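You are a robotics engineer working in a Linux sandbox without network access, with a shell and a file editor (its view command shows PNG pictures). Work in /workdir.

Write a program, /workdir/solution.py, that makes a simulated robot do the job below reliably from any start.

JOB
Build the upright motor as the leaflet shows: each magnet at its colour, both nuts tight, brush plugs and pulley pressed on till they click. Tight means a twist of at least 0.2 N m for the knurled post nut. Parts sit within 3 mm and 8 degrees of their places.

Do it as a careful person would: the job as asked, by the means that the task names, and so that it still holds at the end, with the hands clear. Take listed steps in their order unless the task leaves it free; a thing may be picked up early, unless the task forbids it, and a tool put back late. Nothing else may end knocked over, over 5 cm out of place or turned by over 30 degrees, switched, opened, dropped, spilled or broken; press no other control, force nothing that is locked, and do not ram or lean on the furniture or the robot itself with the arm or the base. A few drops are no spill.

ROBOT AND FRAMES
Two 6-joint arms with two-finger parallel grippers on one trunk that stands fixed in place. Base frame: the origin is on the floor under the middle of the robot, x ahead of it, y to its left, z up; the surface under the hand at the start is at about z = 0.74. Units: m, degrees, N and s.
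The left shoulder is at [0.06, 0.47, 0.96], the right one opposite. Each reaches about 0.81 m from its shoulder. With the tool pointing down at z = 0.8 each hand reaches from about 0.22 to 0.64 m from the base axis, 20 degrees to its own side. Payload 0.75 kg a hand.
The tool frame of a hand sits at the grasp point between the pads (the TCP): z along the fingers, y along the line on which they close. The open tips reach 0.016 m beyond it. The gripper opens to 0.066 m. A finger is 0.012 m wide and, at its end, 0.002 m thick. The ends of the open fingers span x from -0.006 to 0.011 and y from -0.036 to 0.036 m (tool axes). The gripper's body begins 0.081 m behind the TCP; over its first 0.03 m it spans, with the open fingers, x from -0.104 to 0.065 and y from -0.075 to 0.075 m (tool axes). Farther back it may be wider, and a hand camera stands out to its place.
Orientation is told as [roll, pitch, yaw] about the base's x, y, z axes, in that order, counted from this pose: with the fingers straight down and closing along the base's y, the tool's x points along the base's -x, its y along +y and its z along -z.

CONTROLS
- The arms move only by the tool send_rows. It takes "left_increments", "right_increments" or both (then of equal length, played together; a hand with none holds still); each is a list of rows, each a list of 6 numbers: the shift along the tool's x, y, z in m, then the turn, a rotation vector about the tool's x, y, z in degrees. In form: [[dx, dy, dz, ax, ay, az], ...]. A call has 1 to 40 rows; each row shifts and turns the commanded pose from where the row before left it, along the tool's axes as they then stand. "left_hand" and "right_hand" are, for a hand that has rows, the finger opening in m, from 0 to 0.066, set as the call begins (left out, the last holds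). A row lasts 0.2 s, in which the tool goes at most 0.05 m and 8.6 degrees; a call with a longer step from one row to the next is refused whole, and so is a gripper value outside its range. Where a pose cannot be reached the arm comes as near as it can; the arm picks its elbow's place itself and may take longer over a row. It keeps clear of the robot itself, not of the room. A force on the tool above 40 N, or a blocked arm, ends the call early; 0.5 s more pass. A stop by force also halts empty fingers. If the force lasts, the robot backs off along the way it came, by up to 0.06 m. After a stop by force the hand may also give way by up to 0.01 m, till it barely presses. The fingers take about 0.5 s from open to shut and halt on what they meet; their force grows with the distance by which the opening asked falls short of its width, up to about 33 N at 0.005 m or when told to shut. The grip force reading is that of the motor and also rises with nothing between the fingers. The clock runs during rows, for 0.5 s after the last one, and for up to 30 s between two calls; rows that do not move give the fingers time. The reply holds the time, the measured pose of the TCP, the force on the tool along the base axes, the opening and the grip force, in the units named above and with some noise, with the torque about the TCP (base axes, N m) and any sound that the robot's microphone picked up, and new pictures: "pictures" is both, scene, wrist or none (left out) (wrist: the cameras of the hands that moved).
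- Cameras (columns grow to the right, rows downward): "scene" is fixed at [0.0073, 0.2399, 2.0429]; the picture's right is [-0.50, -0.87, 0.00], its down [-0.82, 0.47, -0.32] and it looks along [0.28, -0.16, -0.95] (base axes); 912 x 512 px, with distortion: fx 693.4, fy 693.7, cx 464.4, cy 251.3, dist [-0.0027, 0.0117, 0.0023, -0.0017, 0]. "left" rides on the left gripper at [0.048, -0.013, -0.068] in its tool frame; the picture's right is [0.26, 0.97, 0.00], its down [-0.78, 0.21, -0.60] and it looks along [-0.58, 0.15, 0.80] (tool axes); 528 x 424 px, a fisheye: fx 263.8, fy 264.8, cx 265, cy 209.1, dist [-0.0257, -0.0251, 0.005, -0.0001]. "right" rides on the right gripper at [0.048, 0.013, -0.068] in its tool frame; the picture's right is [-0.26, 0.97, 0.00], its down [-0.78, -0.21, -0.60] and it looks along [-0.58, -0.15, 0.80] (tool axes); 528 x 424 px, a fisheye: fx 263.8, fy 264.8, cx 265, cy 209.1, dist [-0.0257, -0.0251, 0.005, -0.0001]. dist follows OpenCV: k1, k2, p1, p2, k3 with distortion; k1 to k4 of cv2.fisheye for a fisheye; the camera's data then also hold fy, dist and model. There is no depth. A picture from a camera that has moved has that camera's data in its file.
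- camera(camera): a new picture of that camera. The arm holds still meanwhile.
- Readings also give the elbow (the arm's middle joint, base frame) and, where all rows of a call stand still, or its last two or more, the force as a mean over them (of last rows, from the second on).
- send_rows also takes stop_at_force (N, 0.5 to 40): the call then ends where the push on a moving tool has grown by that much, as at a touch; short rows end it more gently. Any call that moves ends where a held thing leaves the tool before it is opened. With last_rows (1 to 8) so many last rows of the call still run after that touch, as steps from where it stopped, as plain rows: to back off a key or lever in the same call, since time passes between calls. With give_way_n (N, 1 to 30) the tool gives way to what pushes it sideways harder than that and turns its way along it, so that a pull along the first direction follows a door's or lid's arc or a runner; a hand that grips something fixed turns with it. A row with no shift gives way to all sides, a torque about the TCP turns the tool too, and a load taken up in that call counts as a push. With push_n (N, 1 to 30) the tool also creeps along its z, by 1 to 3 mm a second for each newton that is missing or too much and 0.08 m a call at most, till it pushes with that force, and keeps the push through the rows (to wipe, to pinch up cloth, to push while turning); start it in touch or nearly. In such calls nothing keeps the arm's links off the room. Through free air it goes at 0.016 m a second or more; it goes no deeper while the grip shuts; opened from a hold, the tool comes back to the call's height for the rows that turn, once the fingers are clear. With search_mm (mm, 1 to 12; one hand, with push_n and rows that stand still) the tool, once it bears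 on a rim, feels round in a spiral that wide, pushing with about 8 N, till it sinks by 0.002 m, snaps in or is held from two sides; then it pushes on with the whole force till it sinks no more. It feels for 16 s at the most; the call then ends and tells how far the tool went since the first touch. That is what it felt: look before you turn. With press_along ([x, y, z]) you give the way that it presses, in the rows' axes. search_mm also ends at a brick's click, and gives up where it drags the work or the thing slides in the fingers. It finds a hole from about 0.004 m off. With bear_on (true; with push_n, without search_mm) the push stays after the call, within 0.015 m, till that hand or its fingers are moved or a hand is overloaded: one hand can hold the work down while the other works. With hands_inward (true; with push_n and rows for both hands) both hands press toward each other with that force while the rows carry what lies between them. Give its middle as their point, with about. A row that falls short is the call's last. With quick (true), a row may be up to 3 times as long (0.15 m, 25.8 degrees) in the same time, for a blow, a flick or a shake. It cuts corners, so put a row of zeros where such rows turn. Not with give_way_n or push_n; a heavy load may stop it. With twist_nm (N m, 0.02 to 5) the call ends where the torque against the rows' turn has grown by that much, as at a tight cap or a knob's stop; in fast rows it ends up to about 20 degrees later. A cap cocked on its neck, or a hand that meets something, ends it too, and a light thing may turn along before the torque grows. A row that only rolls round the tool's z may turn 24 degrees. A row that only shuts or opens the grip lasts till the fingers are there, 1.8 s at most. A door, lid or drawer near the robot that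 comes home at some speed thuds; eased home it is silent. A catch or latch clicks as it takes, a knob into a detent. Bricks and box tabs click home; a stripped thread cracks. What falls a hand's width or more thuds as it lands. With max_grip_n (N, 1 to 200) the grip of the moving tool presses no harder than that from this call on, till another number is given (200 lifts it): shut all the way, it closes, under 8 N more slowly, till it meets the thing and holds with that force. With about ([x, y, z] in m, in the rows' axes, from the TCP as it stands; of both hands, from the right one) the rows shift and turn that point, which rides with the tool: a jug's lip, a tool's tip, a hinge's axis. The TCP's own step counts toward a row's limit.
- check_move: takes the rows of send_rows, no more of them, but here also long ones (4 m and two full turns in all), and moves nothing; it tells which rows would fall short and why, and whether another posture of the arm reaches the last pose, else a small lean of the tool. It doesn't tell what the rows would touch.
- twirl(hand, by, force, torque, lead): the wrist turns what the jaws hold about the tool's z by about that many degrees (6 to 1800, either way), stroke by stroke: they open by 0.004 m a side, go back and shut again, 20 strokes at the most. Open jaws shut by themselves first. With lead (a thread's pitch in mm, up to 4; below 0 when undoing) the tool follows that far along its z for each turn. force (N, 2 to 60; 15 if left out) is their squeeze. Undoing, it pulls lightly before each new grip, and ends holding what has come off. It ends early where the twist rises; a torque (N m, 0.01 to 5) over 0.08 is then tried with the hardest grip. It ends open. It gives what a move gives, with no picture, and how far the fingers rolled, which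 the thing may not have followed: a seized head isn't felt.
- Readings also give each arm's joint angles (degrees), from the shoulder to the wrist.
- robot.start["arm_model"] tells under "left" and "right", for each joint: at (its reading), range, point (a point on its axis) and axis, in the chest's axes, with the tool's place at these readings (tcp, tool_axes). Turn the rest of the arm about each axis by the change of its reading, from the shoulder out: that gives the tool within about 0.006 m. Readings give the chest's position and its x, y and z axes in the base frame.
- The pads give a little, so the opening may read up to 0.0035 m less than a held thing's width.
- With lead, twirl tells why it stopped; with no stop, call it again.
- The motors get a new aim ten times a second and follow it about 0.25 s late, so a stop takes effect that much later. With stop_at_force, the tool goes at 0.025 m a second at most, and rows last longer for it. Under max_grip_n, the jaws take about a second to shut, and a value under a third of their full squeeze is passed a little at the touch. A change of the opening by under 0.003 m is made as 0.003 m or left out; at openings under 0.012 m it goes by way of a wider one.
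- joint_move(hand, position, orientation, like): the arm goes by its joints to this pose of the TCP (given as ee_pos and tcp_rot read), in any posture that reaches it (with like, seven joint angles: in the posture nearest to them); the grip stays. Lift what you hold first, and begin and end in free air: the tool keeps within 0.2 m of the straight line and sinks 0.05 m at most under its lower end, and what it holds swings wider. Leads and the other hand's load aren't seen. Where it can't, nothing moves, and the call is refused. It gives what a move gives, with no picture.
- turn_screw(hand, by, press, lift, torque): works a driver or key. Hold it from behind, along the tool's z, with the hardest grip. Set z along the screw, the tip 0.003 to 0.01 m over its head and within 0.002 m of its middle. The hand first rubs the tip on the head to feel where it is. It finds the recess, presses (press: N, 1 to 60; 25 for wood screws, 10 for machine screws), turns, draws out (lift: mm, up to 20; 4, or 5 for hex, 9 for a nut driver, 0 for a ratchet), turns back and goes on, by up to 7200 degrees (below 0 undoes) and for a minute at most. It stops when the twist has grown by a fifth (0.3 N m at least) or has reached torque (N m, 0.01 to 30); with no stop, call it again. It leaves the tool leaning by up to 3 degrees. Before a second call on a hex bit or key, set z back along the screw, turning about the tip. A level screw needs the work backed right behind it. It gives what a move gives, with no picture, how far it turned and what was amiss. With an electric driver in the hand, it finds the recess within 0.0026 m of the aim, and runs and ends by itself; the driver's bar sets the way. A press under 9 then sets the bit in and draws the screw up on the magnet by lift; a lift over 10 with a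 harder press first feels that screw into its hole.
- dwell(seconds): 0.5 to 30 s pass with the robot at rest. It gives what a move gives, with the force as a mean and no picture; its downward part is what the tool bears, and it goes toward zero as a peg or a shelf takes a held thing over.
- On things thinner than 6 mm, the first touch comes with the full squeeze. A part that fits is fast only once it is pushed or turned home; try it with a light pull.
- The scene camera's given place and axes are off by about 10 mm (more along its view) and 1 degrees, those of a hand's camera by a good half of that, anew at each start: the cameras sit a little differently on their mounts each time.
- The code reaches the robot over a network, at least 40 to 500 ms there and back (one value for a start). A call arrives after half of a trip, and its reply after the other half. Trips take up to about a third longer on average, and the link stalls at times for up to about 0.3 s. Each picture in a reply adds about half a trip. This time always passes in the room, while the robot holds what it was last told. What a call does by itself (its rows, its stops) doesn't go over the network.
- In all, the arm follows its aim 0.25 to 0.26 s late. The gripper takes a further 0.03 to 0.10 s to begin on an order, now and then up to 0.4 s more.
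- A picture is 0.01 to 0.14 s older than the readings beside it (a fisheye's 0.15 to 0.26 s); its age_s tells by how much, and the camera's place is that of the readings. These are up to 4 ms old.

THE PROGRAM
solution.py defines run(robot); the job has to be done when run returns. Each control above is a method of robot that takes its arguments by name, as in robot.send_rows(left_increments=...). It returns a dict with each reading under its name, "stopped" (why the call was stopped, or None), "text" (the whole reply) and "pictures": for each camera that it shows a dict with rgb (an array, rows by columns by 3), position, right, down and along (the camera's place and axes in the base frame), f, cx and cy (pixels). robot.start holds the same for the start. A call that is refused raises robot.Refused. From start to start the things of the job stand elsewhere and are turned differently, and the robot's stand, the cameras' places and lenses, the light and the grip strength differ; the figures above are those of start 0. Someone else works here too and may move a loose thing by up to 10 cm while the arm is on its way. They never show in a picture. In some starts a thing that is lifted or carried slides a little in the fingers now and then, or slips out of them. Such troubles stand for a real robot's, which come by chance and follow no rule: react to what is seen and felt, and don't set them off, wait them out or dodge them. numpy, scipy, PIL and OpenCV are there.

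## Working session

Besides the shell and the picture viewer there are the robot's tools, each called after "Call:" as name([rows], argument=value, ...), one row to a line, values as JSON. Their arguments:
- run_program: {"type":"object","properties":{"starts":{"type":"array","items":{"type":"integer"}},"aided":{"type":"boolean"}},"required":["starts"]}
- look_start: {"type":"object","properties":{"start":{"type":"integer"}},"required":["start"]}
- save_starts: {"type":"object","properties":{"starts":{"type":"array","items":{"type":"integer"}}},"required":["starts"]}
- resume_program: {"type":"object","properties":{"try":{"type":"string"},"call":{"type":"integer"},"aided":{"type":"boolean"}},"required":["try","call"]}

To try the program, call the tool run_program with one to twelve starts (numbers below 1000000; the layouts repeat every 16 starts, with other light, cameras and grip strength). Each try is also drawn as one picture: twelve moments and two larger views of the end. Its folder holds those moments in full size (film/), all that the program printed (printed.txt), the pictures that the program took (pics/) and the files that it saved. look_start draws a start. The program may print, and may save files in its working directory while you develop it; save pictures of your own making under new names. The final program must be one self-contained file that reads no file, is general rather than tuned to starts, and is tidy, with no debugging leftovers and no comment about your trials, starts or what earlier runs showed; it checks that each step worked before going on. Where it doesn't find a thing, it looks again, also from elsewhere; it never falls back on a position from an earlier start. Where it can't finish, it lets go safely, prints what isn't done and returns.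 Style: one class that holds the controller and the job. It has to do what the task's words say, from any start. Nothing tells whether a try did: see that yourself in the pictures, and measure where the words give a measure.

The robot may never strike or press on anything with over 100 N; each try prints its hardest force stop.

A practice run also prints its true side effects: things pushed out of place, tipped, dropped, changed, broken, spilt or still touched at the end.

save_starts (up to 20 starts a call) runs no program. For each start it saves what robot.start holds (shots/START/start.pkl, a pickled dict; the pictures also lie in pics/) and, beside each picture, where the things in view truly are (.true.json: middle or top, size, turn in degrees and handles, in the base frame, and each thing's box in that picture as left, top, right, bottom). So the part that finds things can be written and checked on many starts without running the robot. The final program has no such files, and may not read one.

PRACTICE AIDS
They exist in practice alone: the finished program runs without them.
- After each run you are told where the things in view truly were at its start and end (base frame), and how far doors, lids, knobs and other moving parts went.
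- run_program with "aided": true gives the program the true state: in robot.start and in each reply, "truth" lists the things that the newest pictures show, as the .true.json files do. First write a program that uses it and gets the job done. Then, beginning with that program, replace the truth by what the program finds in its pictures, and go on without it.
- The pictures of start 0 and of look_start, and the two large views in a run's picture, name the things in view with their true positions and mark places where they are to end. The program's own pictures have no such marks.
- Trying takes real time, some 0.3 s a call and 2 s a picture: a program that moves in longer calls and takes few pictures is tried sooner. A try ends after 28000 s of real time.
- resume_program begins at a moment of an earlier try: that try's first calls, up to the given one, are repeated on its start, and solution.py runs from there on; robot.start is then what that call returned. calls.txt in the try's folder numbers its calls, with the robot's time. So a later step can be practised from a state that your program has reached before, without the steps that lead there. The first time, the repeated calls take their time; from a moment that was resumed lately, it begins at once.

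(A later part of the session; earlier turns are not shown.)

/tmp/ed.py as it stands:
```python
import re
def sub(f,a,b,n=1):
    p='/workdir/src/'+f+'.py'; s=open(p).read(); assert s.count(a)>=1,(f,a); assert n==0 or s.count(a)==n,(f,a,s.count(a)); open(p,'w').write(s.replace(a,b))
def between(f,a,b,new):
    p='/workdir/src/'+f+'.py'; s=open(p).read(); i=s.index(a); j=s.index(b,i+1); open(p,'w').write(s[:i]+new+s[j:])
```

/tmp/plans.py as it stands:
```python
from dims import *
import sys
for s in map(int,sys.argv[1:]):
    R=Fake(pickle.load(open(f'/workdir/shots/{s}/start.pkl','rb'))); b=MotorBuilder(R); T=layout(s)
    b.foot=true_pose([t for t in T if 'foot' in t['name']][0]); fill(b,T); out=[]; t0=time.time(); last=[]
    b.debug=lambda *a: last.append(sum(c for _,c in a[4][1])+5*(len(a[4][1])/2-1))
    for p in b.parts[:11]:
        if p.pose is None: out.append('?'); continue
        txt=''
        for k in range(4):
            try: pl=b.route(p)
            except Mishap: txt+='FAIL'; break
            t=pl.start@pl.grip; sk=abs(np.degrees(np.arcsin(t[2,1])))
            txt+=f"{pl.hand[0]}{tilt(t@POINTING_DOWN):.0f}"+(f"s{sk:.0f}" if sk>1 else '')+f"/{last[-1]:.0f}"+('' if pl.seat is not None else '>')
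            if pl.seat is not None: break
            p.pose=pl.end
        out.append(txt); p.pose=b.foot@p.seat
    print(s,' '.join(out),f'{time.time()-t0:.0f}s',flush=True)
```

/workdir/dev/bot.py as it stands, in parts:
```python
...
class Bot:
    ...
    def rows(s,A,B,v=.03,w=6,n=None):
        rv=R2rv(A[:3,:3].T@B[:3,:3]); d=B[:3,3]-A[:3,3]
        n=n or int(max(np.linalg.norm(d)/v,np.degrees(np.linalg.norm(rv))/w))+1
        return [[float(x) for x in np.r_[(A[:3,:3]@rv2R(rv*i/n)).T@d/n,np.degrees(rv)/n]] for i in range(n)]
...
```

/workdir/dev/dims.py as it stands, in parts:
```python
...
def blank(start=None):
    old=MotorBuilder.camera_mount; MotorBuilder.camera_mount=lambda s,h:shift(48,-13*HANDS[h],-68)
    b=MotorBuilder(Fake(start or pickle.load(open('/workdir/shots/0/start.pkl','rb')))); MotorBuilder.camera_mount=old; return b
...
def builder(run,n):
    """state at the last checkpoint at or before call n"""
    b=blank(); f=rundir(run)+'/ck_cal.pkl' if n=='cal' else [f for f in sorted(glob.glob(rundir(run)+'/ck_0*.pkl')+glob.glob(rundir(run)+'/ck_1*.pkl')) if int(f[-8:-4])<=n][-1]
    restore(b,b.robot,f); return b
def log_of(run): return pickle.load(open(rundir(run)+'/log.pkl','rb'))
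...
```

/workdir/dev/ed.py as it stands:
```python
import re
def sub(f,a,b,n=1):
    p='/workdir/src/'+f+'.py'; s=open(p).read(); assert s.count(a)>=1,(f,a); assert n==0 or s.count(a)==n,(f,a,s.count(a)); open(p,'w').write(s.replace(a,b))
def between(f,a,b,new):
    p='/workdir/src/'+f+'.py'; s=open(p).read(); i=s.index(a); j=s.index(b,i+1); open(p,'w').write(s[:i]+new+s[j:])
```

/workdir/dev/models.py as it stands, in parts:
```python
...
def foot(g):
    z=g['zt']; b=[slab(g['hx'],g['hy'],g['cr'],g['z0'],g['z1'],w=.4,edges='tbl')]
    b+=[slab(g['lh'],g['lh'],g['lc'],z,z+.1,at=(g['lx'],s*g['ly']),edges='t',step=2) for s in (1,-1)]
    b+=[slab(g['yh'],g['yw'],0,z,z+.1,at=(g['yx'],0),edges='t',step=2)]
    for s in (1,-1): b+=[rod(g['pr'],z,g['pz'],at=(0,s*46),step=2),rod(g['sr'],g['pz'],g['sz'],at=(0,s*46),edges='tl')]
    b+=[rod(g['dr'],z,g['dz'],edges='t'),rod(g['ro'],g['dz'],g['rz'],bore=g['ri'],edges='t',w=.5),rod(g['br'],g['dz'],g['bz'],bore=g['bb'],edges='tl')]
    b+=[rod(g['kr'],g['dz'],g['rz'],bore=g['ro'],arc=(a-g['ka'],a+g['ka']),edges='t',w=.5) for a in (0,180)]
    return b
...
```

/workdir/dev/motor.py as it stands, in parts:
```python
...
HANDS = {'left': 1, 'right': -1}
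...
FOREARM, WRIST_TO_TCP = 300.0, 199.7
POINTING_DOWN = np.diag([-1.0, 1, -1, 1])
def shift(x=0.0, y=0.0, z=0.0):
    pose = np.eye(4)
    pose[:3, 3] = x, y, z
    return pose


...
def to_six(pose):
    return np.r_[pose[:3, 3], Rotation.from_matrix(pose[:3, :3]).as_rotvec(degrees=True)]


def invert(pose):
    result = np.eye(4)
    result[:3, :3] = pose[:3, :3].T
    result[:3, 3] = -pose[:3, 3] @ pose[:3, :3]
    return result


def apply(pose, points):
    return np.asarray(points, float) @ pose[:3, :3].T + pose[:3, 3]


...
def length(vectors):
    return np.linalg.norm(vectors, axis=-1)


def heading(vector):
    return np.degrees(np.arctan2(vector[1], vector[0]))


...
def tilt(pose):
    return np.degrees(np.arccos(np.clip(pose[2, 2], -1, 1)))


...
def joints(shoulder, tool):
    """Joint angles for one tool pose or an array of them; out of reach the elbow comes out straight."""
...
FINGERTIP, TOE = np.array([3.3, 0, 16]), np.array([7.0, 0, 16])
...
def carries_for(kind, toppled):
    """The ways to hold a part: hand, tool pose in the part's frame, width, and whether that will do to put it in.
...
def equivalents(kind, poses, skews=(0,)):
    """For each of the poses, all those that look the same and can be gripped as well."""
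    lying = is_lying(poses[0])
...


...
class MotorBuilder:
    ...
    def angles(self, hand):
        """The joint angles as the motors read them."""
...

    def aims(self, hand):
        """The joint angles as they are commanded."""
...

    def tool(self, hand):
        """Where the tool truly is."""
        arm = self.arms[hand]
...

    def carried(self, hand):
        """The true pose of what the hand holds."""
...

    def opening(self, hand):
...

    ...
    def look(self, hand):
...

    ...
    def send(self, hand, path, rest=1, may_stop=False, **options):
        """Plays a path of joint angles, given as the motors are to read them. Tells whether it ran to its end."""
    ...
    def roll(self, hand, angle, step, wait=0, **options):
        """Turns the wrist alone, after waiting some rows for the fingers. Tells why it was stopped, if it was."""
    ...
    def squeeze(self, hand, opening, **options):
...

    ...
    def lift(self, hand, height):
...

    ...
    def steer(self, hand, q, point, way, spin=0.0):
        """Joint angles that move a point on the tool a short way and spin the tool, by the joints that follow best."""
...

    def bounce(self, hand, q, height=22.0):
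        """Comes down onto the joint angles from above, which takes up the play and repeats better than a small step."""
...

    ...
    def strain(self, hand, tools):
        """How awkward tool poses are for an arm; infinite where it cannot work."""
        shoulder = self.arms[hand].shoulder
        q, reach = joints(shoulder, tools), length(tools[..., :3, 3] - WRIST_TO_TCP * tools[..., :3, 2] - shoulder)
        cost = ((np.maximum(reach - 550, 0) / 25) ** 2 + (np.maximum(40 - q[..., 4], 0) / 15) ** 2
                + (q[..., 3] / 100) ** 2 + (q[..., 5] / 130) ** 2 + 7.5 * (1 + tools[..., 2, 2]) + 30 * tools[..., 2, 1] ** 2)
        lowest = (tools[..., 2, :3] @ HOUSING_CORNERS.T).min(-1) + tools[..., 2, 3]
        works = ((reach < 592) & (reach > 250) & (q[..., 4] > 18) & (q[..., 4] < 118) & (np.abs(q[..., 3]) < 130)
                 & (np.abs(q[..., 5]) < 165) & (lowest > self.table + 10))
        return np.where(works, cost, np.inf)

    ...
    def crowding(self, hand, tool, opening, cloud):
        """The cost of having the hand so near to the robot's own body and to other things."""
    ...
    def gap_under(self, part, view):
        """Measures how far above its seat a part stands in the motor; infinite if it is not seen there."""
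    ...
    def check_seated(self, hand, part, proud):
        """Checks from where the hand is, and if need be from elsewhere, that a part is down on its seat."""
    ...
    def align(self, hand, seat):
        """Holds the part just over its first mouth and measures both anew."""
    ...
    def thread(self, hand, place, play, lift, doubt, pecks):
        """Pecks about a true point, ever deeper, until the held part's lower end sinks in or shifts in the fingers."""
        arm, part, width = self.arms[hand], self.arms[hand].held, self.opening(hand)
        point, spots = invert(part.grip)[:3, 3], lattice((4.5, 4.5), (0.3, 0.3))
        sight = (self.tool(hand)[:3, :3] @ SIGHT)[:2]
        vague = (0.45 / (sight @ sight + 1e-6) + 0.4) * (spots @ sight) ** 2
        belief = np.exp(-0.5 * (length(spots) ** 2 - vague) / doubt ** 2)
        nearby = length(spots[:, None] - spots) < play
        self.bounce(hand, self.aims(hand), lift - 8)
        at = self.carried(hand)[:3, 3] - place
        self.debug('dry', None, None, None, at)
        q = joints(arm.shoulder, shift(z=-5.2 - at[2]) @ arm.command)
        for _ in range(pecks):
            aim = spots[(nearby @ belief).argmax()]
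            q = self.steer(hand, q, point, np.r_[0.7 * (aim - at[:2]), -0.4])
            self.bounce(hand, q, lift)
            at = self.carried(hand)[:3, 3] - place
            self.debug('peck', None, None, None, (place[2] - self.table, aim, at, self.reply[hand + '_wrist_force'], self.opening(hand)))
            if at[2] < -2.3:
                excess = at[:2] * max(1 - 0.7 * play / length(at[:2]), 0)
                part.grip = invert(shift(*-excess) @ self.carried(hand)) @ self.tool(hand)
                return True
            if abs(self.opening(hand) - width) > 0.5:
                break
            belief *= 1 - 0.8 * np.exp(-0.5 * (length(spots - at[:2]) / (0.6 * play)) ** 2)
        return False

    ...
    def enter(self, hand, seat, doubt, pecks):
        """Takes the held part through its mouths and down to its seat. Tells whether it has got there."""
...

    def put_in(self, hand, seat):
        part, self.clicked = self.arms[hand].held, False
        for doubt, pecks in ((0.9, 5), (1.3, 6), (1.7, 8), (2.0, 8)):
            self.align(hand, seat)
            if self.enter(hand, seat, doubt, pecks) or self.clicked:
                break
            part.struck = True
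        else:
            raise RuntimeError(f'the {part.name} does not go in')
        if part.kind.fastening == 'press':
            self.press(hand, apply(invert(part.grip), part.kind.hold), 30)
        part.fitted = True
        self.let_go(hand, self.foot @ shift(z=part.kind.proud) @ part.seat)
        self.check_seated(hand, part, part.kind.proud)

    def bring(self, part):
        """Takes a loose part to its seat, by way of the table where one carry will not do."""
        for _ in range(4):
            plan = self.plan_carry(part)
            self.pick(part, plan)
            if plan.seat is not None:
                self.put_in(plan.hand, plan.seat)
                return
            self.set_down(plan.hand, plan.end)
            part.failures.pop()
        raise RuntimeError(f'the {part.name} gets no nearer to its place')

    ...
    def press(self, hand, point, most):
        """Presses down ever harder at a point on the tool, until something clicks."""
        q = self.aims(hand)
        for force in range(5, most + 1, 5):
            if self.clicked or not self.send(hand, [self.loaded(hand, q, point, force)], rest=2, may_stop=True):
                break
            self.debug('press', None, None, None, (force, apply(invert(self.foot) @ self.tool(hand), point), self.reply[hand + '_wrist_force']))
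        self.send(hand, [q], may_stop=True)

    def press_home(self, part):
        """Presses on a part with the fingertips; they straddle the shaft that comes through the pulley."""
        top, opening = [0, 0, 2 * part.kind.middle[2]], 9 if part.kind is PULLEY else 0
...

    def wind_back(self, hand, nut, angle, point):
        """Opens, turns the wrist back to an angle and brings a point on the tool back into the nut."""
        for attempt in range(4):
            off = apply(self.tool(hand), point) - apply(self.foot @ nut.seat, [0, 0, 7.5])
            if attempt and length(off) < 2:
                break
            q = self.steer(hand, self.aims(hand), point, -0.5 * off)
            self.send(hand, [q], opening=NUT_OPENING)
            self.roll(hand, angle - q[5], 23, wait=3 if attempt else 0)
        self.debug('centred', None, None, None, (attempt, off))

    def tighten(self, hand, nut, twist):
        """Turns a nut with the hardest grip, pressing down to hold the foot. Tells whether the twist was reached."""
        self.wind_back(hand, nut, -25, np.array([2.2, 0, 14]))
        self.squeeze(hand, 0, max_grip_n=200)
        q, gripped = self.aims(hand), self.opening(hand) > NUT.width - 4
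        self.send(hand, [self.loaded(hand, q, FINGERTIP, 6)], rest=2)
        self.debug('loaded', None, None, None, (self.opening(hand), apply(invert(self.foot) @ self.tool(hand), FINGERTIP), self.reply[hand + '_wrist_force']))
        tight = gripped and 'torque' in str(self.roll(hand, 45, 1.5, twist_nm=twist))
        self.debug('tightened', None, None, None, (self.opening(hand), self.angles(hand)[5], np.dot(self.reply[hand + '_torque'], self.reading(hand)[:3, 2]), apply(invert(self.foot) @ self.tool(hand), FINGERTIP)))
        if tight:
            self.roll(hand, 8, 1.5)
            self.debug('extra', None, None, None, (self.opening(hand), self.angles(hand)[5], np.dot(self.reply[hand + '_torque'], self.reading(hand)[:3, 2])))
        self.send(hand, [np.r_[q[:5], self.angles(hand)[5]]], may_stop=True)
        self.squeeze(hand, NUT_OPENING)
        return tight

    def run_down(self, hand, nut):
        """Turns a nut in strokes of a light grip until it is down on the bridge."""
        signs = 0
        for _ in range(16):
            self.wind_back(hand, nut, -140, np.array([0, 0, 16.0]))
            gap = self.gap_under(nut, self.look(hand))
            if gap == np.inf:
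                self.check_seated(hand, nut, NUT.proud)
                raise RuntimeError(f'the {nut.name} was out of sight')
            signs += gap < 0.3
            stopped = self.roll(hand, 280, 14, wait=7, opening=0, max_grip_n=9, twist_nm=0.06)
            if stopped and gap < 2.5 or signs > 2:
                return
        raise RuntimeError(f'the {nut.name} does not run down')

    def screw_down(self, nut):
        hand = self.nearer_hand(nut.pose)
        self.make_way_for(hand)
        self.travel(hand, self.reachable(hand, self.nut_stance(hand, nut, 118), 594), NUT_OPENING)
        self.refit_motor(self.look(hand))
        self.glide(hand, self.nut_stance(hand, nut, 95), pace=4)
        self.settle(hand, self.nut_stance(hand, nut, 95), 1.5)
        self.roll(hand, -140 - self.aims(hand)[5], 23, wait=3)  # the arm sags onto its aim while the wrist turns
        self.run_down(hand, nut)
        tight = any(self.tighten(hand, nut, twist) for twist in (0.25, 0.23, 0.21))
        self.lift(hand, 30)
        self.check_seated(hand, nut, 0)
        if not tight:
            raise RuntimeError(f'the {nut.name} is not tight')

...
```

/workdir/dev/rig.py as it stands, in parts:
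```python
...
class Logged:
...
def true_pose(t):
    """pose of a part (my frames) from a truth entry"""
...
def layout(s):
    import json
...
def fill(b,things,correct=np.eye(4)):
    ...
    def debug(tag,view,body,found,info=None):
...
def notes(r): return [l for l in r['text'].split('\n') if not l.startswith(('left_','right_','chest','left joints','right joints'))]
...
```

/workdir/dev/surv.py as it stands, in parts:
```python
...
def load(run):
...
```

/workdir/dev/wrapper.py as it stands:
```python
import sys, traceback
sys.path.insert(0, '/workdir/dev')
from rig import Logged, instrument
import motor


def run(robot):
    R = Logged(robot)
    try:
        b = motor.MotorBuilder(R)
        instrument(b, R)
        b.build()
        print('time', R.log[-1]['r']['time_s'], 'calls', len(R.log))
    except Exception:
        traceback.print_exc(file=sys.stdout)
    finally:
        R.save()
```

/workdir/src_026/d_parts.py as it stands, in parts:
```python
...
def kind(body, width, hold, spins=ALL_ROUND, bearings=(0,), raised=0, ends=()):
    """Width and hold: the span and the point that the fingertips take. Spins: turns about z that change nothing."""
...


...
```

```bash
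cd /workdir && W=130 dev/g 031_start0 320 386 'placed|stopped|centred|tight|loaded|extra|MISH'; echo; W=130 dev/g 031_start1 244 302 'placed|stopped|centred|tight|loaded|extra|MISH'; cat dev/calls.py | head -20; ./py dev/calls.py 031_start0 362 385
```

```text
328 placed sup 0.92 n 142 [-0.12 0.15 6.47 0.8 -1.84 0.]
338 centred 2 [0.83 -0.05 -0.4]
339 placed sup 0.80 n 148 [0.34 -0.07 7.09 0.07 -0.78 -0.]
342 centred 1 [0.29 0.9 0.81]
343 placed sup 0.85 n 149 [0.2 -0.06 6.27 -0.58 -0.55 -0.]
346 centred 1 [0.95 0.06 0.41]
347 placed sup 0.84 n 149 [0.17 -0.22 5.5 -0.87 0.02 -0.]
356 centred 3 [-0.52 1.78 -1.55]
357 placed sup 0.86 n 149 [0.09 -0.21 4.82 -0.54 -0.28 0.]
360 centred 1 [-0.07 0.54 0.93]
361 placed sup 0.83 n 149 [0.27 -0.1 4.08 -0.69 -0.48 -0.]
364 centred 1 [0.13 -0.4 0.09]
365 placed sup 0.81 n 149 [0.27 -0.15 3.27 -0.51 -0.15 0.]
370 centred 2 [0.28 -0.28 -1.08]
371 placed sup 0.85 n 149 [0.17 -0.22 2.58 -0.62 0.25 -0.]
374 centred 1 [0.39 0.3 -1.16]
375 placed sup 0.79 n 148 [0.26 0.02 1.43 -0.59 -0.27 -0.]
384 centred 3 [-3.43 -0.56 0.99]
385 MISHAP the motor foot is not where it was

244 placed sup 0.71 n 147 [0.66 0.16 6.5 -0.66 1.13 -0.]
249 centred 2 [-0.22 -0.37 -0.63]
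250 placed sup 0.73 n 149 [0.64 0.16 5.68 -0.37 0.86 -0.]
257 centred 3 [-0.84 -0.32 -0.36]
258 placed sup 0.72 n 149 [0.63 0.05 5.09 -0.85 0.89 -0.]
261 centred 1 [0.55 -0.73 -0.18]
262 placed sup 0.76 n 147 [0.44 0.22 4.1 -0.67 1.88 -0.]
265 centred 1 [0.42 -1.31 1.22]
266 placed sup 0.74 n 146 [0.7 0.13 3.65 0.39 0.54 -0.]
273 centred 3 [-1.05 -0.09 0.1]
274 placed sup 0.76 n 147 [0.6 0.08 2.96 0.04 1.57 -0.]
277 centred 1 [-0.91 -0.51 1.28]
278 placed sup 0.74 n 146 [0.55 -0.01 2.12 -0.16 1.38 0.]
281 centred 1 [-0.5 -0.73 -1.35]
282 placed sup 0.75 n 147 [0.66 0.04 1.31 0.06 1.35 -0.]
283 stopped  28 (left hand): the torque grew by the amount asked
292 centred 3 [-1.48 -0.93 1.79]
294 loaded 23.8 [-0.4 46.42 89.59] [4.3, -3.7, 6.4]
295 stopped  8 (left hand): the torque grew by the amount asked
296 tightened 23.8 -15.98 0.01 [-0.63 46.72 89.27]
297 extra 24.0 -9.03 -0.29
301 placed sup 0.87 n 148 [0.16 -0.17 0.69 -0.27 0.26 0.]
"""calls.py RUN a z: readings per call; tip in the foot frame"""
from dims import *
L=log_of(sys.argv[1]); a,z=int(sys.argv[2]),int(sys.argv[3]); b=builder(sys.argv[1],a)
for n in range(a,z+1):
    l=L[n]; r=l['r']; kw=l['kw']; b.reply=r; h='left' if 'left_increments' in kw else 'right'
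    opts={k.replace(h+'_',''):round(v,3) if isinstance(v,float) else v for k,v in kw.items() if 'incr' not in k}; T=invert(b.foot)@b.tool(h)
    print(n,h[0],len(kw[h+'_increments']),opts,'tip',apply(T,FINGERTIP).round(1),'lean %.0f'%tilt(T@POINTING_DOWN),'q',b.angles(h).round().astype(int),'w %.1f'%b.opening(h),'F',np.round(r[h+'_wrist_force']).astype(int),(r['stopped'] or '')[11:60],r.get('heard') or '')
362 l 28 {'max_grip_n': 9, 'twist_nm': 0.06, 'hand': 0.0} tip [  2.5 -47.5  91.1] lean 1 q [-54  51  51   2  77 139] w 24.2 F [-4  3  0]  
363 l 2 {'hand': 0.036} tip [  3.5 -49.   90.4] lean 1 q [-54  51  51   2  77 139] w 36.2 F [ 5 -7  0]  
364 l 13 {} tip [ -0.5 -50.5  90.7] lean 1 q [ -54   51   51    2   77 -140] w 36.2 F [-1  1  0]  
365 l 1 {'pictures': 'wrist'} tip [ -0.3 -50.5  90.8] lean 1 q [ -54   51   51    2   77 -140] w 36.2 F [1 0 0]  
366 l 28 {'max_grip_n': 9, 'twist_nm': 0.06, 'hand': 0.0} tip [  4.4 -48.   90.4] lean 0 q [-54  51  51   2  77 139] w 24.5 F [-2  2  0]  
367 l 2 {'hand': 0.036} tip [  3.3 -48.3  90.6] lean 1 q [-54  51  51   2  77 139] w 36.5 F [-1  2 -1]  
368 l 13 {} tip [  0.7 -50.7  92.5] lean 0 q [ -54   51   51    2   77 -140] w 36.5 F [ 1 -1  0]  
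369 l 2 {'hand': 0.036} tip [  0.2 -49.9  89.9] lean 0 q [ -54   51   51    2   77 -140] w 36.5 F [ 5 -5  0]  
370 l 4 {} tip [ -0.3 -50.2  89.6] lean 1 q [ -54   51   51    2   76 -140] w 36.5 F [ 6 -7  0]  
371 l 1 {'pictures': 'wrist'} tip [ -0.4 -50.1  89.2] lean 1 q [ -54   51   52    2   76 -140] w 36.5 F [ 4 -7 -1]  
372 l 28 {'max_grip_n': 9, 'twist_nm': 0.06, 'hand': 0.0} tip [  1.1 -47.3  89.5] lean 1 q [-54  51  51   2  77 139] w 24.0 F [-8  8  0]  
373 l 2 {'hand': 0.036} tip [  2.5 -47.4  91. ] lean 1 q [-54  51  51   2  77 139] w 36.0 F [-5  8 -1]  
374 l 13 {} tip [ -0.2 -49.7  89.5] lean 0 q [ -54   51   51    2   77 -140] w 36.0 F [ 1  0 -1]  
375 l 1 {'pictures': 'wrist'} tip [ -0.4 -49.4  89.6] lean 1 q [ -54   51   51    2   77 -140] w 36.0 F [ 0  0 -1]  
376 l 28 {'max_grip_n': 9, 'twist_nm': 0.06, 'hand': 0.0} tip [  2.5 -50.1  89.6] lean 1 q [-54  51  51   2  76 139] w 20.4 F [ 4 -8  0]  
377 l 2 {'hand': 0.036} tip [  1.7 -46.1  89.4] lean 1 q [-54  51  51   2  77 139] w 36.2 F [ 0 -1 -1]  
378 l 13 {} tip [ -5.9 -50.1  91.6] lean 1 q [ -55   50   51    2   77 -139] w 37.9 F [-5  6  0]  
379 l 2 {'hand': 0.036} tip [ -6.  -50.1  91.6] lean 1 q [ -55   50   51    2   77 -139] w 37.9 F [-6  7 -2]  
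380 l 4 {} tip [ -5.9 -50.1  91.6] lean 1 q [ -55   51   51    2   78 -139] w 37.9 F [-6  7 -2]  
381 l 2 {'hand': 0.036} tip [ -5.8 -50.1  91.6] lean 1 q [ -55   50   51    2   77 -139] w 37.9 F [-1 -1  2]  
382 l 4 {} tip [ -5.8 -50.1  91.6] lean 1 q [ -55   50   51    2   77 -139] w 37.9 F [-1  0  3]  
383 l 2 {'hand': 0.036} tip [ -5.7 -50.   91.6] lean 1 q [ -55   50   51    3   77 -139] w 37.7 F [-4  3  4]  
384 l 4 {} tip [ -5.7 -50.1  91.7] lean 1 q [ -55   50   51    3   78 -139] w 37.4 F [-4  3  4]  
385 l 1 {'pictures': 'wrist'} tip [ -5.7 -50.1  91.6] lean 1 q [ -55   50   51    3   77 -139] w 37.4 F [-5  4  3]  
```

```bash
cd /workdir && cat > /tmp/e4.py <<'E'
from ed import *
between('g_handling','    def wind_back(','    def tighten(','''    def leave_nut(self, hand, nut, why):
        self.squeeze(hand, NUT_OPENING + 6)
        self.lift(hand, 30)
        raise RuntimeError(f'the fingers {why} the {nut.name}')

    def wind_back(self, hand, nut, angle, point):
        """Opens, turns the wrist back to an angle and brings a point on the tool back into the nut."""
        for attempt in range(4):
            off = apply(self.tool(hand), point) - apply(self.foot @ nut.seat, [0, 0, 7.5])
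            if attempt and length(off) < 2:
                break
            q = self.steer(hand, self.aims(hand), point, -0.5 * off)
            self.send(hand, [q], opening=NUT_OPENING)
            if self.roll(hand, angle - q[5], 23, wait=3 if attempt else 0, twist_nm=0.1):
                self.leave_nut(hand, nut, 'have caught on')
        self.debug('centred', None, None, None, (attempt, off))

''')
between('g_handling','    def run_down(','    def screw_down(','''    def run_down(self, hand, nut):
        """Turns a nut in strokes until it is down on the bridge: lightly at first, then firmly enough to feel it land."""
        signs = 0
        for _ in range(16):
            self.wind_back(hand, nut, -140, np.array([0, 0, 16.0]))
            gap = self.gap_under(nut, self.look(hand))
            if gap == np.inf:
                self.check_seated(hand, nut, NUT.proud)
                raise RuntimeError(f'the {nut.name} was out of sight')
            signs += gap < 0.3
            grip, step, twist = (9, 14, 0.06) if gap > 2.8 else (24, 9, 0.08)
            stopped = self.roll(hand, 280, step, wait=7, opening=0, max_grip_n=grip, twist_nm=twist)
            if self.opening(hand) < NUT.width - 2.2:
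                self.leave_nut(hand, nut, 'have slipped off')
            if stopped and gap < 2.5 or signs > 2:
                return
        raise RuntimeError(f'the {nut.name} does not run down')

''')
sub('g_handling','''        self.bounce(hand, self.aims(hand), lift - 8)
        at = self.carried(hand)[:3, 3] - place
        self.debug('dry', None, None, None, at)
''','''        q = self.aims(hand)
        for _ in range(3):
            self.bounce(hand, q, lift - 8)
            at = self.carried(hand)[:3, 3] - place
            self.debug('dry', None, None, None, at)
            if length(at[:2]) < 1.8:
                break
            q = self.steer(hand, q, point, np.r_[-0.7 * at[:2], 0])
''')
sub('g_handling','for _ in range(pecks):','for _ in range(max(round(pecks * 0.9 / play), 3)):')
between('g_handling','    def put_in(','        if part.kind.fastening','''    def put_in(self, part, plan):
        hand, self.clicked = plan.hand, False
        for doubt, pecks in ((0.9, 5), (1.3, 6), (1.7, 8), (2.0, 8)):
            self.align(hand, plan.seat)
            if length(to_six(invert(plan.grip) @ part.grip)[3:]) > 12:
                raise RuntimeError(f'the {part.name} has turned between the fingers')
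            if self.enter(hand, plan.seat, doubt, pecks) or self.clicked:
                break
            part.struck = True
        else:
            raise RuntimeError(f'the {part.name} does not go in')
''')
sub('g_handling','self.put_in(plan.hand, plan.seat)','self.put_in(part, plan)')
E
./py /tmp/e4.py; ./build; W=190 dev/g 031_start12 150 330 'route|MISH|shut|rest|grasp|spotted.*bridge' | head -60
```

```text
168 route collar [('r', 1.1), ('r', 1.6)] 15.0 15.03 15
173 rest sup 0.84 n 101 collar [-0.21 -0.82 0.1 -0. -0. -0.]
175 rest sup 0.89 n 107 collar [0.4 0.12 0.06 0. 0. -0.]
177 at grasp [-1.22 0.84 -0.51 0.11 0.02 0.05]
178 shut 13.8 32.9
199 route bridge [('r', 10.8), ('r', 4.0), ('l', 1.2), ('l', 2.6)] 45.0 45.0 28
202 rest sup 0.96 n 241 bridge [1.39 -0.45 0.46 0. -0. -0.23]
209 rest sup 0.94 n 190 bridge [-0.36 -0.27 0.45 0. -0. -0.04]
212 at grasp [-7.93 0.86 -9.51 -0.1 -0.16 0.01]
213 shut 0.0 24.3
214 MISHAP the bridge was not gripped well
224 spotted sup 0.89 n 748 bridge 0.88 [127.78 95.52 3.82] 0.0
224 route bridge [('r', 14.2), ('r', 4.0), ('l', 1.2), ('l', 2.6)] 45.0 45.0 28
228 rest sup 0.95 n 204 bridge [1.32 -0.42 0.22 0. -0. -0.31]
231 rest sup 0.91 n 192 bridge [0.49 -0.12 0.34 0. -0. 0.06]
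234 at grasp [-5.88 -0.14 -7.59 0.29 -0.16 -0.13]
235 shut 0.0 25.1
236 MISHAP the bridge was not gripped well
246 spotted sup 0.89 n 759 bridge 0.88 [127.78 95.52 3.8] 0.0
246 route bridge [('r', 17.2), ('r', 4.0), ('l', 1.2), ('l', 2.6)] 45.0 45.0 28
250 rest sup 0.96 n 200 bridge [1.88 -0.55 0.18 -0. -0. -0.24]
253 rest sup 0.93 n 187 bridge [0.09 -0.08 0.24 0. -0. -0.05]
256 at grasp [-5.9 0.46 -7.87 0.14 0.12 0.05]
257 shut 0.0 25.5
258 MISHAP the bridge was not gripped well
268 spotted sup 0.90 n 761 bridge 0.89 [127.74 95.42 3.92] 0.0
268 route bridge [('r', 20.5), ('r', 4.0), ('l', 1.2), ('l', 2.6)] 45.0 45.0 28
272 rest sup 0.96 n 205 bridge [1.59 -0.74 0.25 0. -0. -0.36]
275 rest sup 0.91 n 186 bridge [0.58 -0.09 0.23 0. -0. 0.01]
278 at grasp [-6. 1.56 -8.13 -0.14 0.04 0.06]
279 shut 0.0 25.4
280 MISHAP the bridge was not gripped well
290 spotted sup 0.90 n 755 bridge 0.88 [127.68 95.6 3.88] 0.0
290 route bridge [('r', 23.2), ('r', 4.0), ('l', 1.2), ('l', 2.6)] 45.0 45.0 28
294 rest sup 0.96 n 201 bridge [1.66 -0.89 0.22 -0. -0. -0.34]
296 rest sup 0.91 n 189 bridge [0.03 0.05 0.19 0. -0. -0.03]
299 at grasp [-4.88 2.51 -7.8 -0.39 0.34 0.01]
300 shut 0.0 24.3
301 MISHAP the bridge was not gripped well
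311 spotted sup 0.89 n 771 bridge 0.88 [125.91 97.3 3.91] 0.0
311 route bridge [('r', 23.4), ('r', 2.9), ('l', 1.2), ('l', 2.6)] 35.0 35.0 28
315 rest sup 0.96 n 196 bridge [1.29 -0.52 -0.23 -0. 0. -0.18]
318 rest sup 0.93 n 185 bridge [1.15 -0. -0.22 0. -0. -0.02]
320 at grasp [-0.6 -0.21 -0.55 0.21 -0.01 -0.22]
321 shut 27.3 32.6
```

```bash
cd /workdir && ./py dev/calls.py 031_start12 202 214; ./py - <<'E'
from dims import *
L=log_of('031_start12')
for n in (210,211,212): print(n,notes(L[n]['r']))
E
W=190 dev/g 031_start12 200 214; ls runs/031_start12/film | head -20
```

```text
202 r 1 {'pictures': 'wrist'} tip [118.8  80.6  46.5] lean 45 q [ 39  68  36  30  41 -45] w 65.9 F [-2 -1  2]  
203 r 5 {'hand': 0.054} tip [120.   77.7  20.8] lean 45 q [ 39  70  37  33  37 -48] w 53.7 F [0 1 2]  
204 r 9 {'give_way_n': 30} tip [118.3  74.   12.1] lean 45 q [ 39  70  39  33  36 -48] w 53.7 F [-10  -6   4]  
205 r 9 {'give_way_n': 30} tip [121.3  76.5  21. ] lean 45 q [ 39  70  37  32  37 -48] w 53.7 F [-4 -3  2]  
206 r 9 {'give_way_n': 30} tip [121.5  77.1  20.5] lean 46 q [ 39  70  38  33  37 -48] w 53.7 F [-2 -2  2]  
207 r 9 {'give_way_n': 30} tip [119.3  75.1  13.3] lean 45 q [ 39  70  38  33  36 -48] w 53.7 F [-10  -7   3]  
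208 r 9 {'give_way_n': 30} tip [121.5  76.7  20.3] lean 45 q [ 39  70  37  32  37 -48] w 53.7 F [-4 -4  3]  
209 r 1 {'pictures': 'wrist'} tip [121.5  76.7  20.2] lean 45 q [ 39  70  37  32  37 -48] w 53.7 F [-5 -4  3]  
210 r 5 {} tip [122.5  77.4  20.7] lean 46 q [ 39  70  38  33  36 -48] w 53.7 F [2 1 2]  
211 r 9 {'give_way_n': 30} tip [119.8  75.9  16.4] lean 45 q [ 39  70  38  33  37 -48] w 53.7 F [-2 -1  3]  
212 r 9 {'give_way_n': 30} tip [119.1  76.9  16.6] lean 45 q [ 39  70  38  33  37 -48] w 53.7 F [ 0 -1  3]  
213 r 4 {'max_grip_n': 200, 'hand': 0.0} tip [118.5  77.5  16. ] lean 45 q [ 39  70  38  34  37 -49] w 0.0 F [-2 -2  1]  
214 r 4 {'hand': 0.054} tip [118.2  78.2  16.3] lean 45 q [ 39  70  38  34  37 -49] w 54.0 F [1 1 0]  
210 ['time_s: 597.4', 'right hand out of reach, approached as far as the arm can: row 2 (row 2: joint 2 at its end (1 is at the shoulder); short by 0.005 m and 0.0 degrees)']
211 ['time_s: 599.3', 'right hand out of reach, approached as far as the arm can: row 6 (row 6: joint 2 at its end (1 is at the shoulder); short by 0.003 m and 0.0 degrees)']
212 ['time_s: 601.1', 'right hand out of reach, approached as far as the arm can: row 6 (row 6: joint 2 at its end (1 is at the shoulder); short by 0.003 m and 0.0 degrees)']
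202 rest sup 0.96 n 241 bridge [1.39 -0.45 0.46 0. -0. -0.23]
208 unsettled [-1.66 -1.75 -1.88 0.34 -0.29 0.17]
209 rest sup 0.94 n 190 bridge [-0.36 -0.27 0.45 0. -0. -0.04]
210 reach ['right hand out of reach, approached as far as the arm can: row 2 (row 2: joint 2 at its end (1 is at the shoulder); short by 0.005 m and 0.0 degrees)']
211 reach ['right hand out of reach, approached as far as the arm can: row 6 (row 6: joint 2 at its end (1 is at the shoulder); short by 0.003 m and 0.0 degrees)']
212 reach ['right hand out of reach, approached as far as the arm can: row 6 (row 6: joint 2 at its end (1 is at the shoulder); short by 0.003 m and 0.0 degrees)']
212 unsettled [-7.97 0.88 -9.5 -0.1 -0.16 0.01]
212 at grasp [-7.93 0.86 -9.51 -0.1 -0.16 0.01]
213 shut 0.0 24.3
214 MISHAP the bridge was not gripped well
00_0s.png
01_58s.png
02_107s.png
03_204s.png
04_315s.png
05_498s.png
06_693s.png
07_967s.png
08_1195s.png
09_1476s.png
10_1732s.png
11_2030s.png
```

```bash
cd /workdir && ./py - <<'E'
from dims import *
s=pickle.load(open('shots/0/start.pkl','rb'))
for h in HANDS: print(h,s['arm_model'][h]['at'],s['arm_model'][h]['range'])
b=blank(); print(b.angles('left'),b.angles('right'))
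import glob
for run in ['031_start12','031_start1','031_start0','031_start2','030_start5','030_start10']:
    L=log_of(run); b=builder(run,100); Q=[]
    for l in L[1:]:
        b.reply=l['r']; Q+= [b.angles(h) for h in HANDS]
    Q=np.array(Q); print(run,Q.min(0).round(),Q.max(0).round(),sum('out of reach' in l['r']['text'] for l in L[1:]))
E
grep -h " reach " runs/031_*/debug.txt | grep -v "joint 2" | cut -c1-220 | head
```

```text
left [42.05, 13.23, 0.0, 81.57, 0.09, 86.46, 41.8] [[-175.0, 175.0], [-104.0, 70.0], [0.0, 0.0], [2.0, 178.0], [-175.0, 175.0], [-105.0, 126.0], [-175.0, 175.0]]
right [52.27, 18.04, 0.0, 73.18, -0.04, 90.13, 51.85] [[-175.0, 175.0], [-104.0, 70.0], [0.0, 0.0], [2.0, 178.0], [-175.0, 175.0], [-105.0, 126.0], [-175.0, 175.0]]
[-42.06  13.12  81.74  -0.07  86.42 -41.85] [52.27 17.96 73.3  -0.05 90.09 51.87]
031_start12 [ -61.  -22.   30.  -49.   36. -140.] [ 74.  71. 125.  67. 102. 140.] 15
031_start1 [ -58.  -22.   32.  -60.   31. -142.] [ 60.  70. 124.  69.  98. 142.] 0
031_start0 [ -70.  -22.   44.  -32.   35. -140.] [ 69.  60. 124.  23.  91. 139.] 0
031_start2 [ -71.  -22.   36.  -96.   28. -141.] [ 63.  61. 125.  65.  91. 140.] 0
030_start5 [ -65.  -22.   34.  -76.   37. -140.] [ 61.  62. 123.  56.  99. 160.] 0
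030_start10 [ -82.  -23.   51.  -27.   36. -142.] [ 66.  60. 123.  68.  98. 140.] 9
```

```bash
cd /workdir && cat > /tmp/e5.py <<'E'
from ed import *
sub('e_control','''        works = ((reach < 592) & (reach > 250) & (q[..., 4] > 18) & (q[..., 4] < 118) & (np.abs(q[..., 3]) < 130)
                 & (np.abs(q[..., 5]) < 165) & (lowest > self.table + 10))''','''        works = ((reach < 592) & (reach > 250) & (q[..., 1] < 68.5) & (np.abs(q[..., 3]) < 130) & (q[..., 4] > 18)
                 & (q[..., 4] < 118) & (np.abs(q[..., 5]) < 165) & (lowest > self.table + 10))''')
sub('e_control','''        cost = ((np.maximum(reach - 550, 0) / 25) ** 2 + (np.maximum(40 - q[..., 4], 0) / 15) ** 2
                + (q[..., 3] / 100) ** 2 + (q[..., 5] / 130) ** 2 + 7.5''','''        cost = ((np.maximum(reach - 550, 0) / 25) ** 2 + (np.maximum(q[..., 1] - 64, 0) / 2.5) ** 2 + (q[..., 3] / 100) ** 2
                + (np.maximum(40 - q[..., 4], 0) / 15) ** 2 + (q[..., 5] / 130) ** 2 + 7.5''')
E
./py /tmp/e5.py; ./build; cat dev/randplans.py dev/plans.py; (time ./py dev/randplans.py 1 25 > /tmp/r1.txt) 2>&1 | grep real & ./py dev/randplans.py 2 25 > /tmp/r2.txt; wait; cat /tmp/r1.txt /tmp/r2.txt | cut -c1-200 | tail -30
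```

```text
"""randplans.py SEED N: planner on shuffled layouts"""
from dims import *
import collections
rng=np.random.default_rng(int(sys.argv[1])); LAY=[layout(s) for s in range(16)]; stat=collections.defaultdict(list)
FT=[true_pose([t for t in T if 'foot' in t['name']][0]) for T in LAY]; PO=[true_poses(T) for T in LAY]
for it in range(int(sys.argv[2])):
    s=rng.integers(16); b=blank(); b.foot=shift(*rng.uniform(-9,9,2))@FT[s]; last=[]
    b.debug=lambda *a: last.append(sum(c for _,c in a[4][1])+5*(len(a[4][1])/2-1))
    b.parts['parts block'].pose=shift(*b.foot[:2,3]+(135,-100),740)
    for p in list(b.parts.values())[:11]:
        while True:
            k=rng.integers(16)
            if p.name not in PO[k] or PO[k][p.name][2,3]>750: continue
            mid=apply(PO[k][p.name],p.kind.middle)[:2]-FT[k][:2,3]+b.foot[:2,3]+rng.normal(0,20,2)
            pose=shift(*mid,740)@turn('z',rng.uniform(0,360))@p.kind.rests[0]
            if 235<mid[0]<670 and abs(mid[1])<390 and min(length(mid-a.shoulder[:2]) for a in b.arms.values())<690 and KDTree(b.cloud(p)[:,:2]).query(apply(pose,p.kind.skin)[:,:2])[0].min()>25: break
        p.pose=pose
    b.area=Delaunay(np.vstack([[pose[:2,3] for _,pose in b.scenery()],b.foot[:2,3]+lattice((100,150),(100,150))])); t0=time.time()
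    for p in list(b.parts.values())[:11]:
        where=(apply(p.pose,p.kind.middle)[:2].round(),round(heading(p.pose[:2,2 if is_lying(p.pose) else 0])),b.foot[:2,3].round()); n=0
        for k in range(4):
            try: pl=b.plan_carry(p)
            except RuntimeError: n=9; print('FAIL',it,p.name,k,*where,flush=True); break
            n+=1
            if pl.seat is not None: break
            p.pose=pl.end
        stat[p.name].append(n); p.pose=b.foot@p.seat; p.fitted=True
for k,v in stat.items(): print(k,np.bincount(v,minlength=4)[1:])
from dims import *
import sys
for s in map(int,sys.argv[1:]):
    b=blank(pickle.load(open(f'/workdir/shots/{s}/start.pkl','rb'))); T=layout(s)
    b.foot=true_pose([t for t in T if 'foot' in t['name']][0]); fill(b,T); out=[]; t0=time.time(); last=[]
    b.debug=lambda *a: last.append(sum(c for _,c in a[4][1])+5*(len(a[4][1])/2-1))
    for p in list(b.parts.values())[:11]:
        if p.pose is None: out.append('?'); continue
        txt=''
        for k in range(4):
            try: pl=b.plan_carry(p)
            except RuntimeError: txt+='FAIL'; break
            t=pl.start@pl.grip; sk=abs(np.degrees(np.arcsin(t[2,1])))
            txt+=f"{pl.hand[0]}{tilt(t@POINTING_DOWN):.0f}"+(f"s{sk:.0f}" if sk>1 else '')+f"/{last[-1]:.0f}"+('' if pl.seat is not None else '>')
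            if pl.seat is not None: break
            p.pose=pl.end
        out.append(txt); p.pose=b.foot@p.seat; p.fitted=True
    print(s,' '.join(out),f'{time.time()-t0:.0f}s',flush=True)
real	1m59.427s
ring [25  0  0]
red magnet [24  1  0]
blue magnet [25  0  0]
armature [25  0  0]
collar [25  0  0]
bridge [24  1  0]
left nut [24  1  0]
right nut [25  0  0]
left plug [15 10  0]
right plug [19  6  0]
pulley [24  1  0]
FAIL 6 bridge 0 [660. 136.] -140 [493.   9.]
ring [25  0  0]
red magnet [24  1  0]
blue magnet [24  1  0]
armature [23  2  0]
collar [25  0  0]
bridge [22  2  0  0  0  0  0  0  1]
left nut [21  4  0]
right nut [24  1  0]
left plug [10 15  0]
right plug [14 11  0]
pulley [22  3  0]
```

```bash
cd /workdir && (./py dev/plans.py 0 1 2 3 4 5 6 7 > /tmp/p1.txt 2>&1 &) ; ./py dev/plans.py 8 9 10 11 12 13 14 15 > /tmp/p2.txt 2>&1; sleep 8; cat /tmp/p1.txt /tmp/p2.txt; cat dev/fake.py | head -50; ./py dev/fake.py 6 2>&1 | tail -8
```

```text
0 l0/0 l5/1 l5/1 r20/2 r20/4 l5/0 l0/0 r10/2 l21s8/14>r45/7 r50/8 r20/2 6s
1 l20/2 l20/7 l25/8 l30/4 l25/5 l25/5 l20/2 r15/3 r31s8/12 r47s16/12 r25/3 4s
2 l5/0 l0/1 l5/1 l30/5 l0/0 l0/0 l0/0 l15/2 l8s8/17>l50/8 r46s8/10 r5/5>l0/0 6s
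3 l5/0 l30/8 l5/2 l5/0 l5/1 l10/1 l10/1 l20/2 r19s16/18>r45/7 r10/12>l40/7 r30/4 7s
4 l5/0 l5/2 l5/1 l0/0 l15/2 l20/2 l0/0 l10/1 r46s8/12 r19s16/16>l40/7 l25/2 7s
5 l5/0 l5/1 l5/3 l10/0 l25/5 l10/1 r10/6>l0/0 l15/1 r40/7 r10/12>l40/7 r30/4 5s
6 l5/0 l5/2 l5/3 r10/1 l15/2 l10/0 l0/0 r5/0 r46s8/8 r46s8/10 r15/1 4s
7 r0/0 r5/3 r15/5 r0/0 r30/7 l35/4 r0/0 r5/0 r21s8/15>r45/7 r10/13>l40/7 r0/0 7s
8 l15/1 l15/5 r20/5 r0/0 r0/1 l20/2 r10/1 r5/0 l10/13>r40/6 r50s8/10 r5/0 5s
9 r15/1 r20/6 r5/2 r0/0 r0/1 l35/9 r10/1 r0/0 r21s8/32 r50/8 r5/0 3s
10 l20/1 l5/2 l5/3 r10/1 l10/2 l10/0 l20/2 r5/0 r10/13>r45/7 r21s8/14>l50/7 r15/1 6s
11 l25/3 l5/1 l5/3 l10/0 l5/2 l10/1 l0/0 r20/3 r33s32/45 r50s8/10 l10/0 4s
12 l20/2 l25/6 r10/2 l25/3 r10/2 r35/21>l30/4 r15/2 r0/0 r21s8/15>r45/7 r0/11>l40/6 r10/1 8s
13 l5/0 l5/2 l5/3 l10/0 l10/2 FAIL l0/0 l20/2 r20/17>l50/9 r43s32/33 r15/6>l10/0 6s
14 r15/1 l0/6>r5/1 r10/2 r25/2 r0/0 l25/5 r0/0 r5/0 r5/1 r50s8/10 r0/0 4s
15 l5/0 l5/2 l5/2 r25/4 l5/2 l10/1 l0/0 l20/3 l21s8/16>r45/7 r19s16/15>l40/7 r25/4 7s
"""kinematic stand-in for the robot, to catch Python errors: ./py dev/fake.py START"""
from rig import *
import motor as m, sys, runpy, tempfile
class Ideal:
    class Refused(Exception): pass
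    def __init__(s,n):
        s.start=pickle.load(open(f'/workdir/shots/{n}/start.pkl','rb')); s.start['truth']=layout(n); s.b=m.MotorBuilder(s); s.pose={h:s.b.reading(h) for h in m.HANDS}; s.w={h:.066 for h in m.HANDS}; s.t=0; s.n=0; s.twists=0; s.width=0
    def send_rows(s,**k):
        r=dict(s.start); r['stopped']=None; r['text']='x'; s.n+=1
        for h in m.HANDS:
            rows=k.get(h+'_increments')
            if rows is not None:
                assert 1<=len(rows)<=40,len(rows); s.t+=.2*len(rows)+.8
                for row in rows:
                    row=np.array(row,float); assert m.length(row[:3])<=.05 and (m.length(row[3:])<=8.6 or (not row[:5].any() and abs(row[5])<=24)),row
                    s.pose[h]=s.pose[h]@m.from_six(row*[1e3,1e3,1e3,1,1,1])
                    if m.length(m.apply(s.pose[h],[0,0,-m.WRIST_TO_TCP])-s.b.arms[h].shoulder)>602: print('REACH',s.n)
                    q=m.joints(s.b.arms[h].shoulder,s.pose[h])
                    if abs(q[5])>178 or q[4]<10 or q[4]>125 or abs(q[3])>170: print('JOINT',s.n,q)
            if h+'_hand' in k: assert 0<=k[h+'_hand']<=.066; s.w[h]=k[h+'_hand'] or s.width/1e3
            r[h+'_ee_pos']=s.pose[h][:3,3]/1e3; r[h+'_tcp_rot']=m.Rotation.from_matrix((s.pose[h]@m.POINTING_DOWN)[:3,:3]).as_euler('xyz',degrees=True); r[h+'_gripper_width']=s.w[h]
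        if 'twist_nm' in k:
            s.twists+=1
            if s.twists%3==0 or k['twist_nm']>.2: r['stopped']='the torque grew'
        r['time_s']=s.t
        if s.click: r['heard']='snap'; s.click=False
        return r
    click=False
if __name__=='__main__':
    n=int(sys.argv[1]); foot=true_pose([t for t in layout(n) if 'foot' in t['name']][0])
    ok=lambda pose:m.Record(pose=pose,support=.9,seen=200.)
    m.fit=lambda views,body,pose,*a,**k:ok(k.get('prior') if k.get('prior') is not None else pose); m.search=lambda view,body,poses,*a,**k:[poses[len(poses)//2]]; m.spot_foot=lambda *a:ok(foot)
    m.locate_camera=lambda picture,nominal,opening:nominal
    R=Ideal(n); B=m.MotorBuilder
    B.spot_parts=lambda b,*a:fill(b,layout(n))
    def hook(name,f):
        old=getattr(B,name); setattr(B,name,lambda b,*a,**k:(f(b,*a),old(b,*a,**k))[1])
    hook('pick',lambda b,p,plan:setattr(R,'width',plan.width-1)); hook('press',lambda b,*a:setattr(R,'click',True))
    os.chdir(tempfile.mkdtemp()); Logged.save=lambda s:None; import rig; rig.overlay=lambda *a,**k:np.zeros((8,8,3),np.uint8)
    runpy.run_path('/workdir/dev/wrapper.py')['run'](R); print('calls',R.n,'time',round(R.t),os.getcwd())
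JOINT 31 [-30.66  12.31 108.65 -12.85  35.9  179.24]
JOINT 31 [-29.99  11.54 109.96 -14.47  35.12 178.98]
JOINT 31 [-29.31  10.76 111.3  -16.1   34.3  178.73]
JOINT 31 [-28.62   9.99 112.64 -17.74  33.49 178.48]
JOINT 31 [-27.93   9.21 113.96 -19.38  32.7  178.24]
The motor is built.
time 886.2000000000019 calls 360
calls 359 time 886 /tmp/tmphpi5qv_7
```

```bash
cd /workdir && sed -i 's/m.spot_foot=lambda/m.spot_motor=lambda/; s/if .twist_nm. in k:/if k.get("twist_nm",.1)!=.1:/' dev/fake.py; ./py dev/fake.py 6 2>&1 | tail -3; cat > /tmp/t.py <<'E'
from dims import *
for s in (13,12,9,7):
    b=blank(pickle.load(open(f'/workdir/shots/{s}/start.pkl','rb'))); T=layout(s)
    b.foot=true_pose([t for t in T if 'foot' in t['name']][0]); fill(b,T); p=b.parts['bridge']; print(s,p.pose[:3,3],heading(p.pose[:2,0]),b.foot[:3,3]); rows=[]
    for q in list(b.parts.values())[:5]: q.pose=b.foot@q.seat; q.fitted=True
    cloud=b.cloud(p)
    for c in carries_for(p.kind,False):
        for pose in equivalents(p.kind,[p.pose])[0]:
            t=pose@c.grip; sh=b.arms[c.hand].shoulder; q=joints(sh,t); r=length(apply(t,[0,0,-WRIST_TO_TCP])-sh); r2=length(apply(shift(z=40)@t,[0,0,-WRIST_TO_TCP])-sh)
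            if r<600 and q[4]>15: rows.append((q[1],c.hand,round(r),round(r2),q.round(1),apply(c.grip,FINGERTIP).round(),round(tilt(t@POINTING_DOWN)),b.strain(c.hand,t),b.crowding(c.hand,t,36,cloud)))
    for r in sorted(rows,key=lambda r:r[0])[:7]: print('  ',*r[1:])
E
./py /tmp/t.py
```

```text
The motor is built.
time 939.2000000000022 calls 373
calls 372 time 939 /tmp/tmpx958_qng
13 [636. 235. 740.] -106.0 [500. 110. 740.]
   left 600 601 [-16.6  71.   27.7  -5.1  76.4  90.6] [-45.   0.   2.] 7 inf 0.0
   left 600 601 [-16.   71.   27.6  -5.1  76.4 -88.8] [45.  0.  2.] 7 inf 0.0
   left 600 601 [-17.8  71.1  27.4   0.2  76.6 -91.8] [45.  0.  2.] 5 inf 0.0
12 [577.  56. 740.] -115.0 [450. -40. 740.]
   right 543 538 [39.1 61.4 64.  69.  17.7 91.1] [45.  0.  2.] 50 inf inf
   right 546 542 [ 39.4  61.4  62.8  65.5  18.  -85. ] [-45.   0.   2.] 50 inf inf
   right 538 533 [  38.7   61.5   66.    91.3   18.6 -110.9] [-45.   0.   2.] 55 inf inf
   right 552 548 [ 39.8  61.7  60.2  44.8  20.4 115.5] [45.  0.  2.] 45 inf inf
   right 536 530 [38.5 61.7 66.9 94.3 18.8 65.7] [45.  0.  2.] 55 inf inf
   right 555 552 [ 40.1  61.9  58.6  42.1  21.2 -61.5] [-45.   0.   2.] 45 4.4576250071402885 inf
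   right 548 544 [38.  62.3 61.8 66.8 22.2 96.8] [45.  0.  2.] 50 inf inf
9 [572.   7. 740.] -50.0 [450. -90. 740.]
   left 480 474 [ -39.8   52.6   86.4 -158.3   15.   169. ] [-45.   0.   2.] 55 inf 0.0
   left 482 476 [ -38.5   52.8   85.8 -143.8   16.1  151.6] [-45.   0.   2.] 55 inf 0.0
   left 478 471 [ -39.7   53.    87.2 -159.4   16.1   -9.9] [45.  0.  2.] 55 inf 0.0
   left 512 510 [ -37.7   53.    75.8  -44.1   16.9 -130.8] [45.  0.  2.] 40 inf 0.0
   left 520 518 [ -41.2   53.1   73.    -3.1   18.7 -167. ] [45.  0.  2.] 35 inf 0.0
   left 480 473 [ -38.4   53.2   86.6 -145.8   17.   -26.3] [45.  0.  2.] 55 inf 0.0
   left 485 479 [ -37.2   53.2   85.1 -132.    18.1  136.9] [-45.   0.   2.] 55 inf 0.0
7 [493.  92. 740.] -93.0 [400. -90. 740.]
   left 486 486 [-29.4  45.4  84.5 -33.2  38.9 -91.2] [45.  0.  2.] 25 1.5631957877713116 0.0
   left 489 489 [-30.   45.5  83.8 -32.6  39.3  87.6] [-45.   0.   2.] 25 1.5187488144405592 0.0
   left 482 482 [-28.2  45.5  85.8 -42.2  38.7  97.5] [-45.   0.   2.] 30 2.0057897668860507 0.0
   left 481 479 [-27.5  45.6  86.4 -42.9  38.5 -81.2] [45.  0.  2.] 30 1.8411848352891913 0.0
   left 493 494 [ -31.2   45.6   82.3  -23.8   40.6 -100.6] [45.  0.  2.] 21 1.3631490008547928 0.0
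   left 496 497 [-31.8  45.8  81.4 -23.3  41.   78.2] [-45.   0.   2.] 21 1.1233783613813106 0.0
   left 477 476 [-26.4  46.   87.3 -51.7  39.4 107.3] [-45.   0.   2.] 35 2.558550210715604 0.0
```

Call:
look_start(start=13)

```text
time_s: 0.0
left_ee_pos: [0.406, 0.2359, 0.9952]
left_tcp_rot: [0.7, 1.0, -0.2]
left_wrist_force: [0.2, -1.0, -0.1]
left_torque: [0.03, -0.02, 0.02]
left_gripper_width: 0.0659
left_finger_force: 0.1
left_joint angles: [34.1, 13.0, 0.0, 85.5, 0.0, 82.9, 33.9]
left_elbow: [0.1641, 0.3999, 1.2391]
right_ee_pos: [0.2806, -0.0689, 1.0435]
right_tcp_rot: [-1.1, 0.5, 0.2]
right_wrist_force: [1.0, 0.3, -1.0]
right_torque: [0.03, -0.05, -0.03]
right_gripper_width: 0.0659
right_finger_force: 0.1
right_joint angles: [61.2, 21.0, 0.0, 64.4, 0.0, 95.9, 61.0]
right_elbow: [0.1379, -0.327, 1.219]
chest position: [0.0, 0.0001, 0.96]
chest axes: [[1.0, 0.0, 0.0], [0.0, 1.0, 0.0], [0.0, 0.0, 1.0]]
pictures: runs/032_start13/pics/000_scene.png, runs/032_start13/pics/000_right.png, runs/032_start13/pics/000_left.png
```

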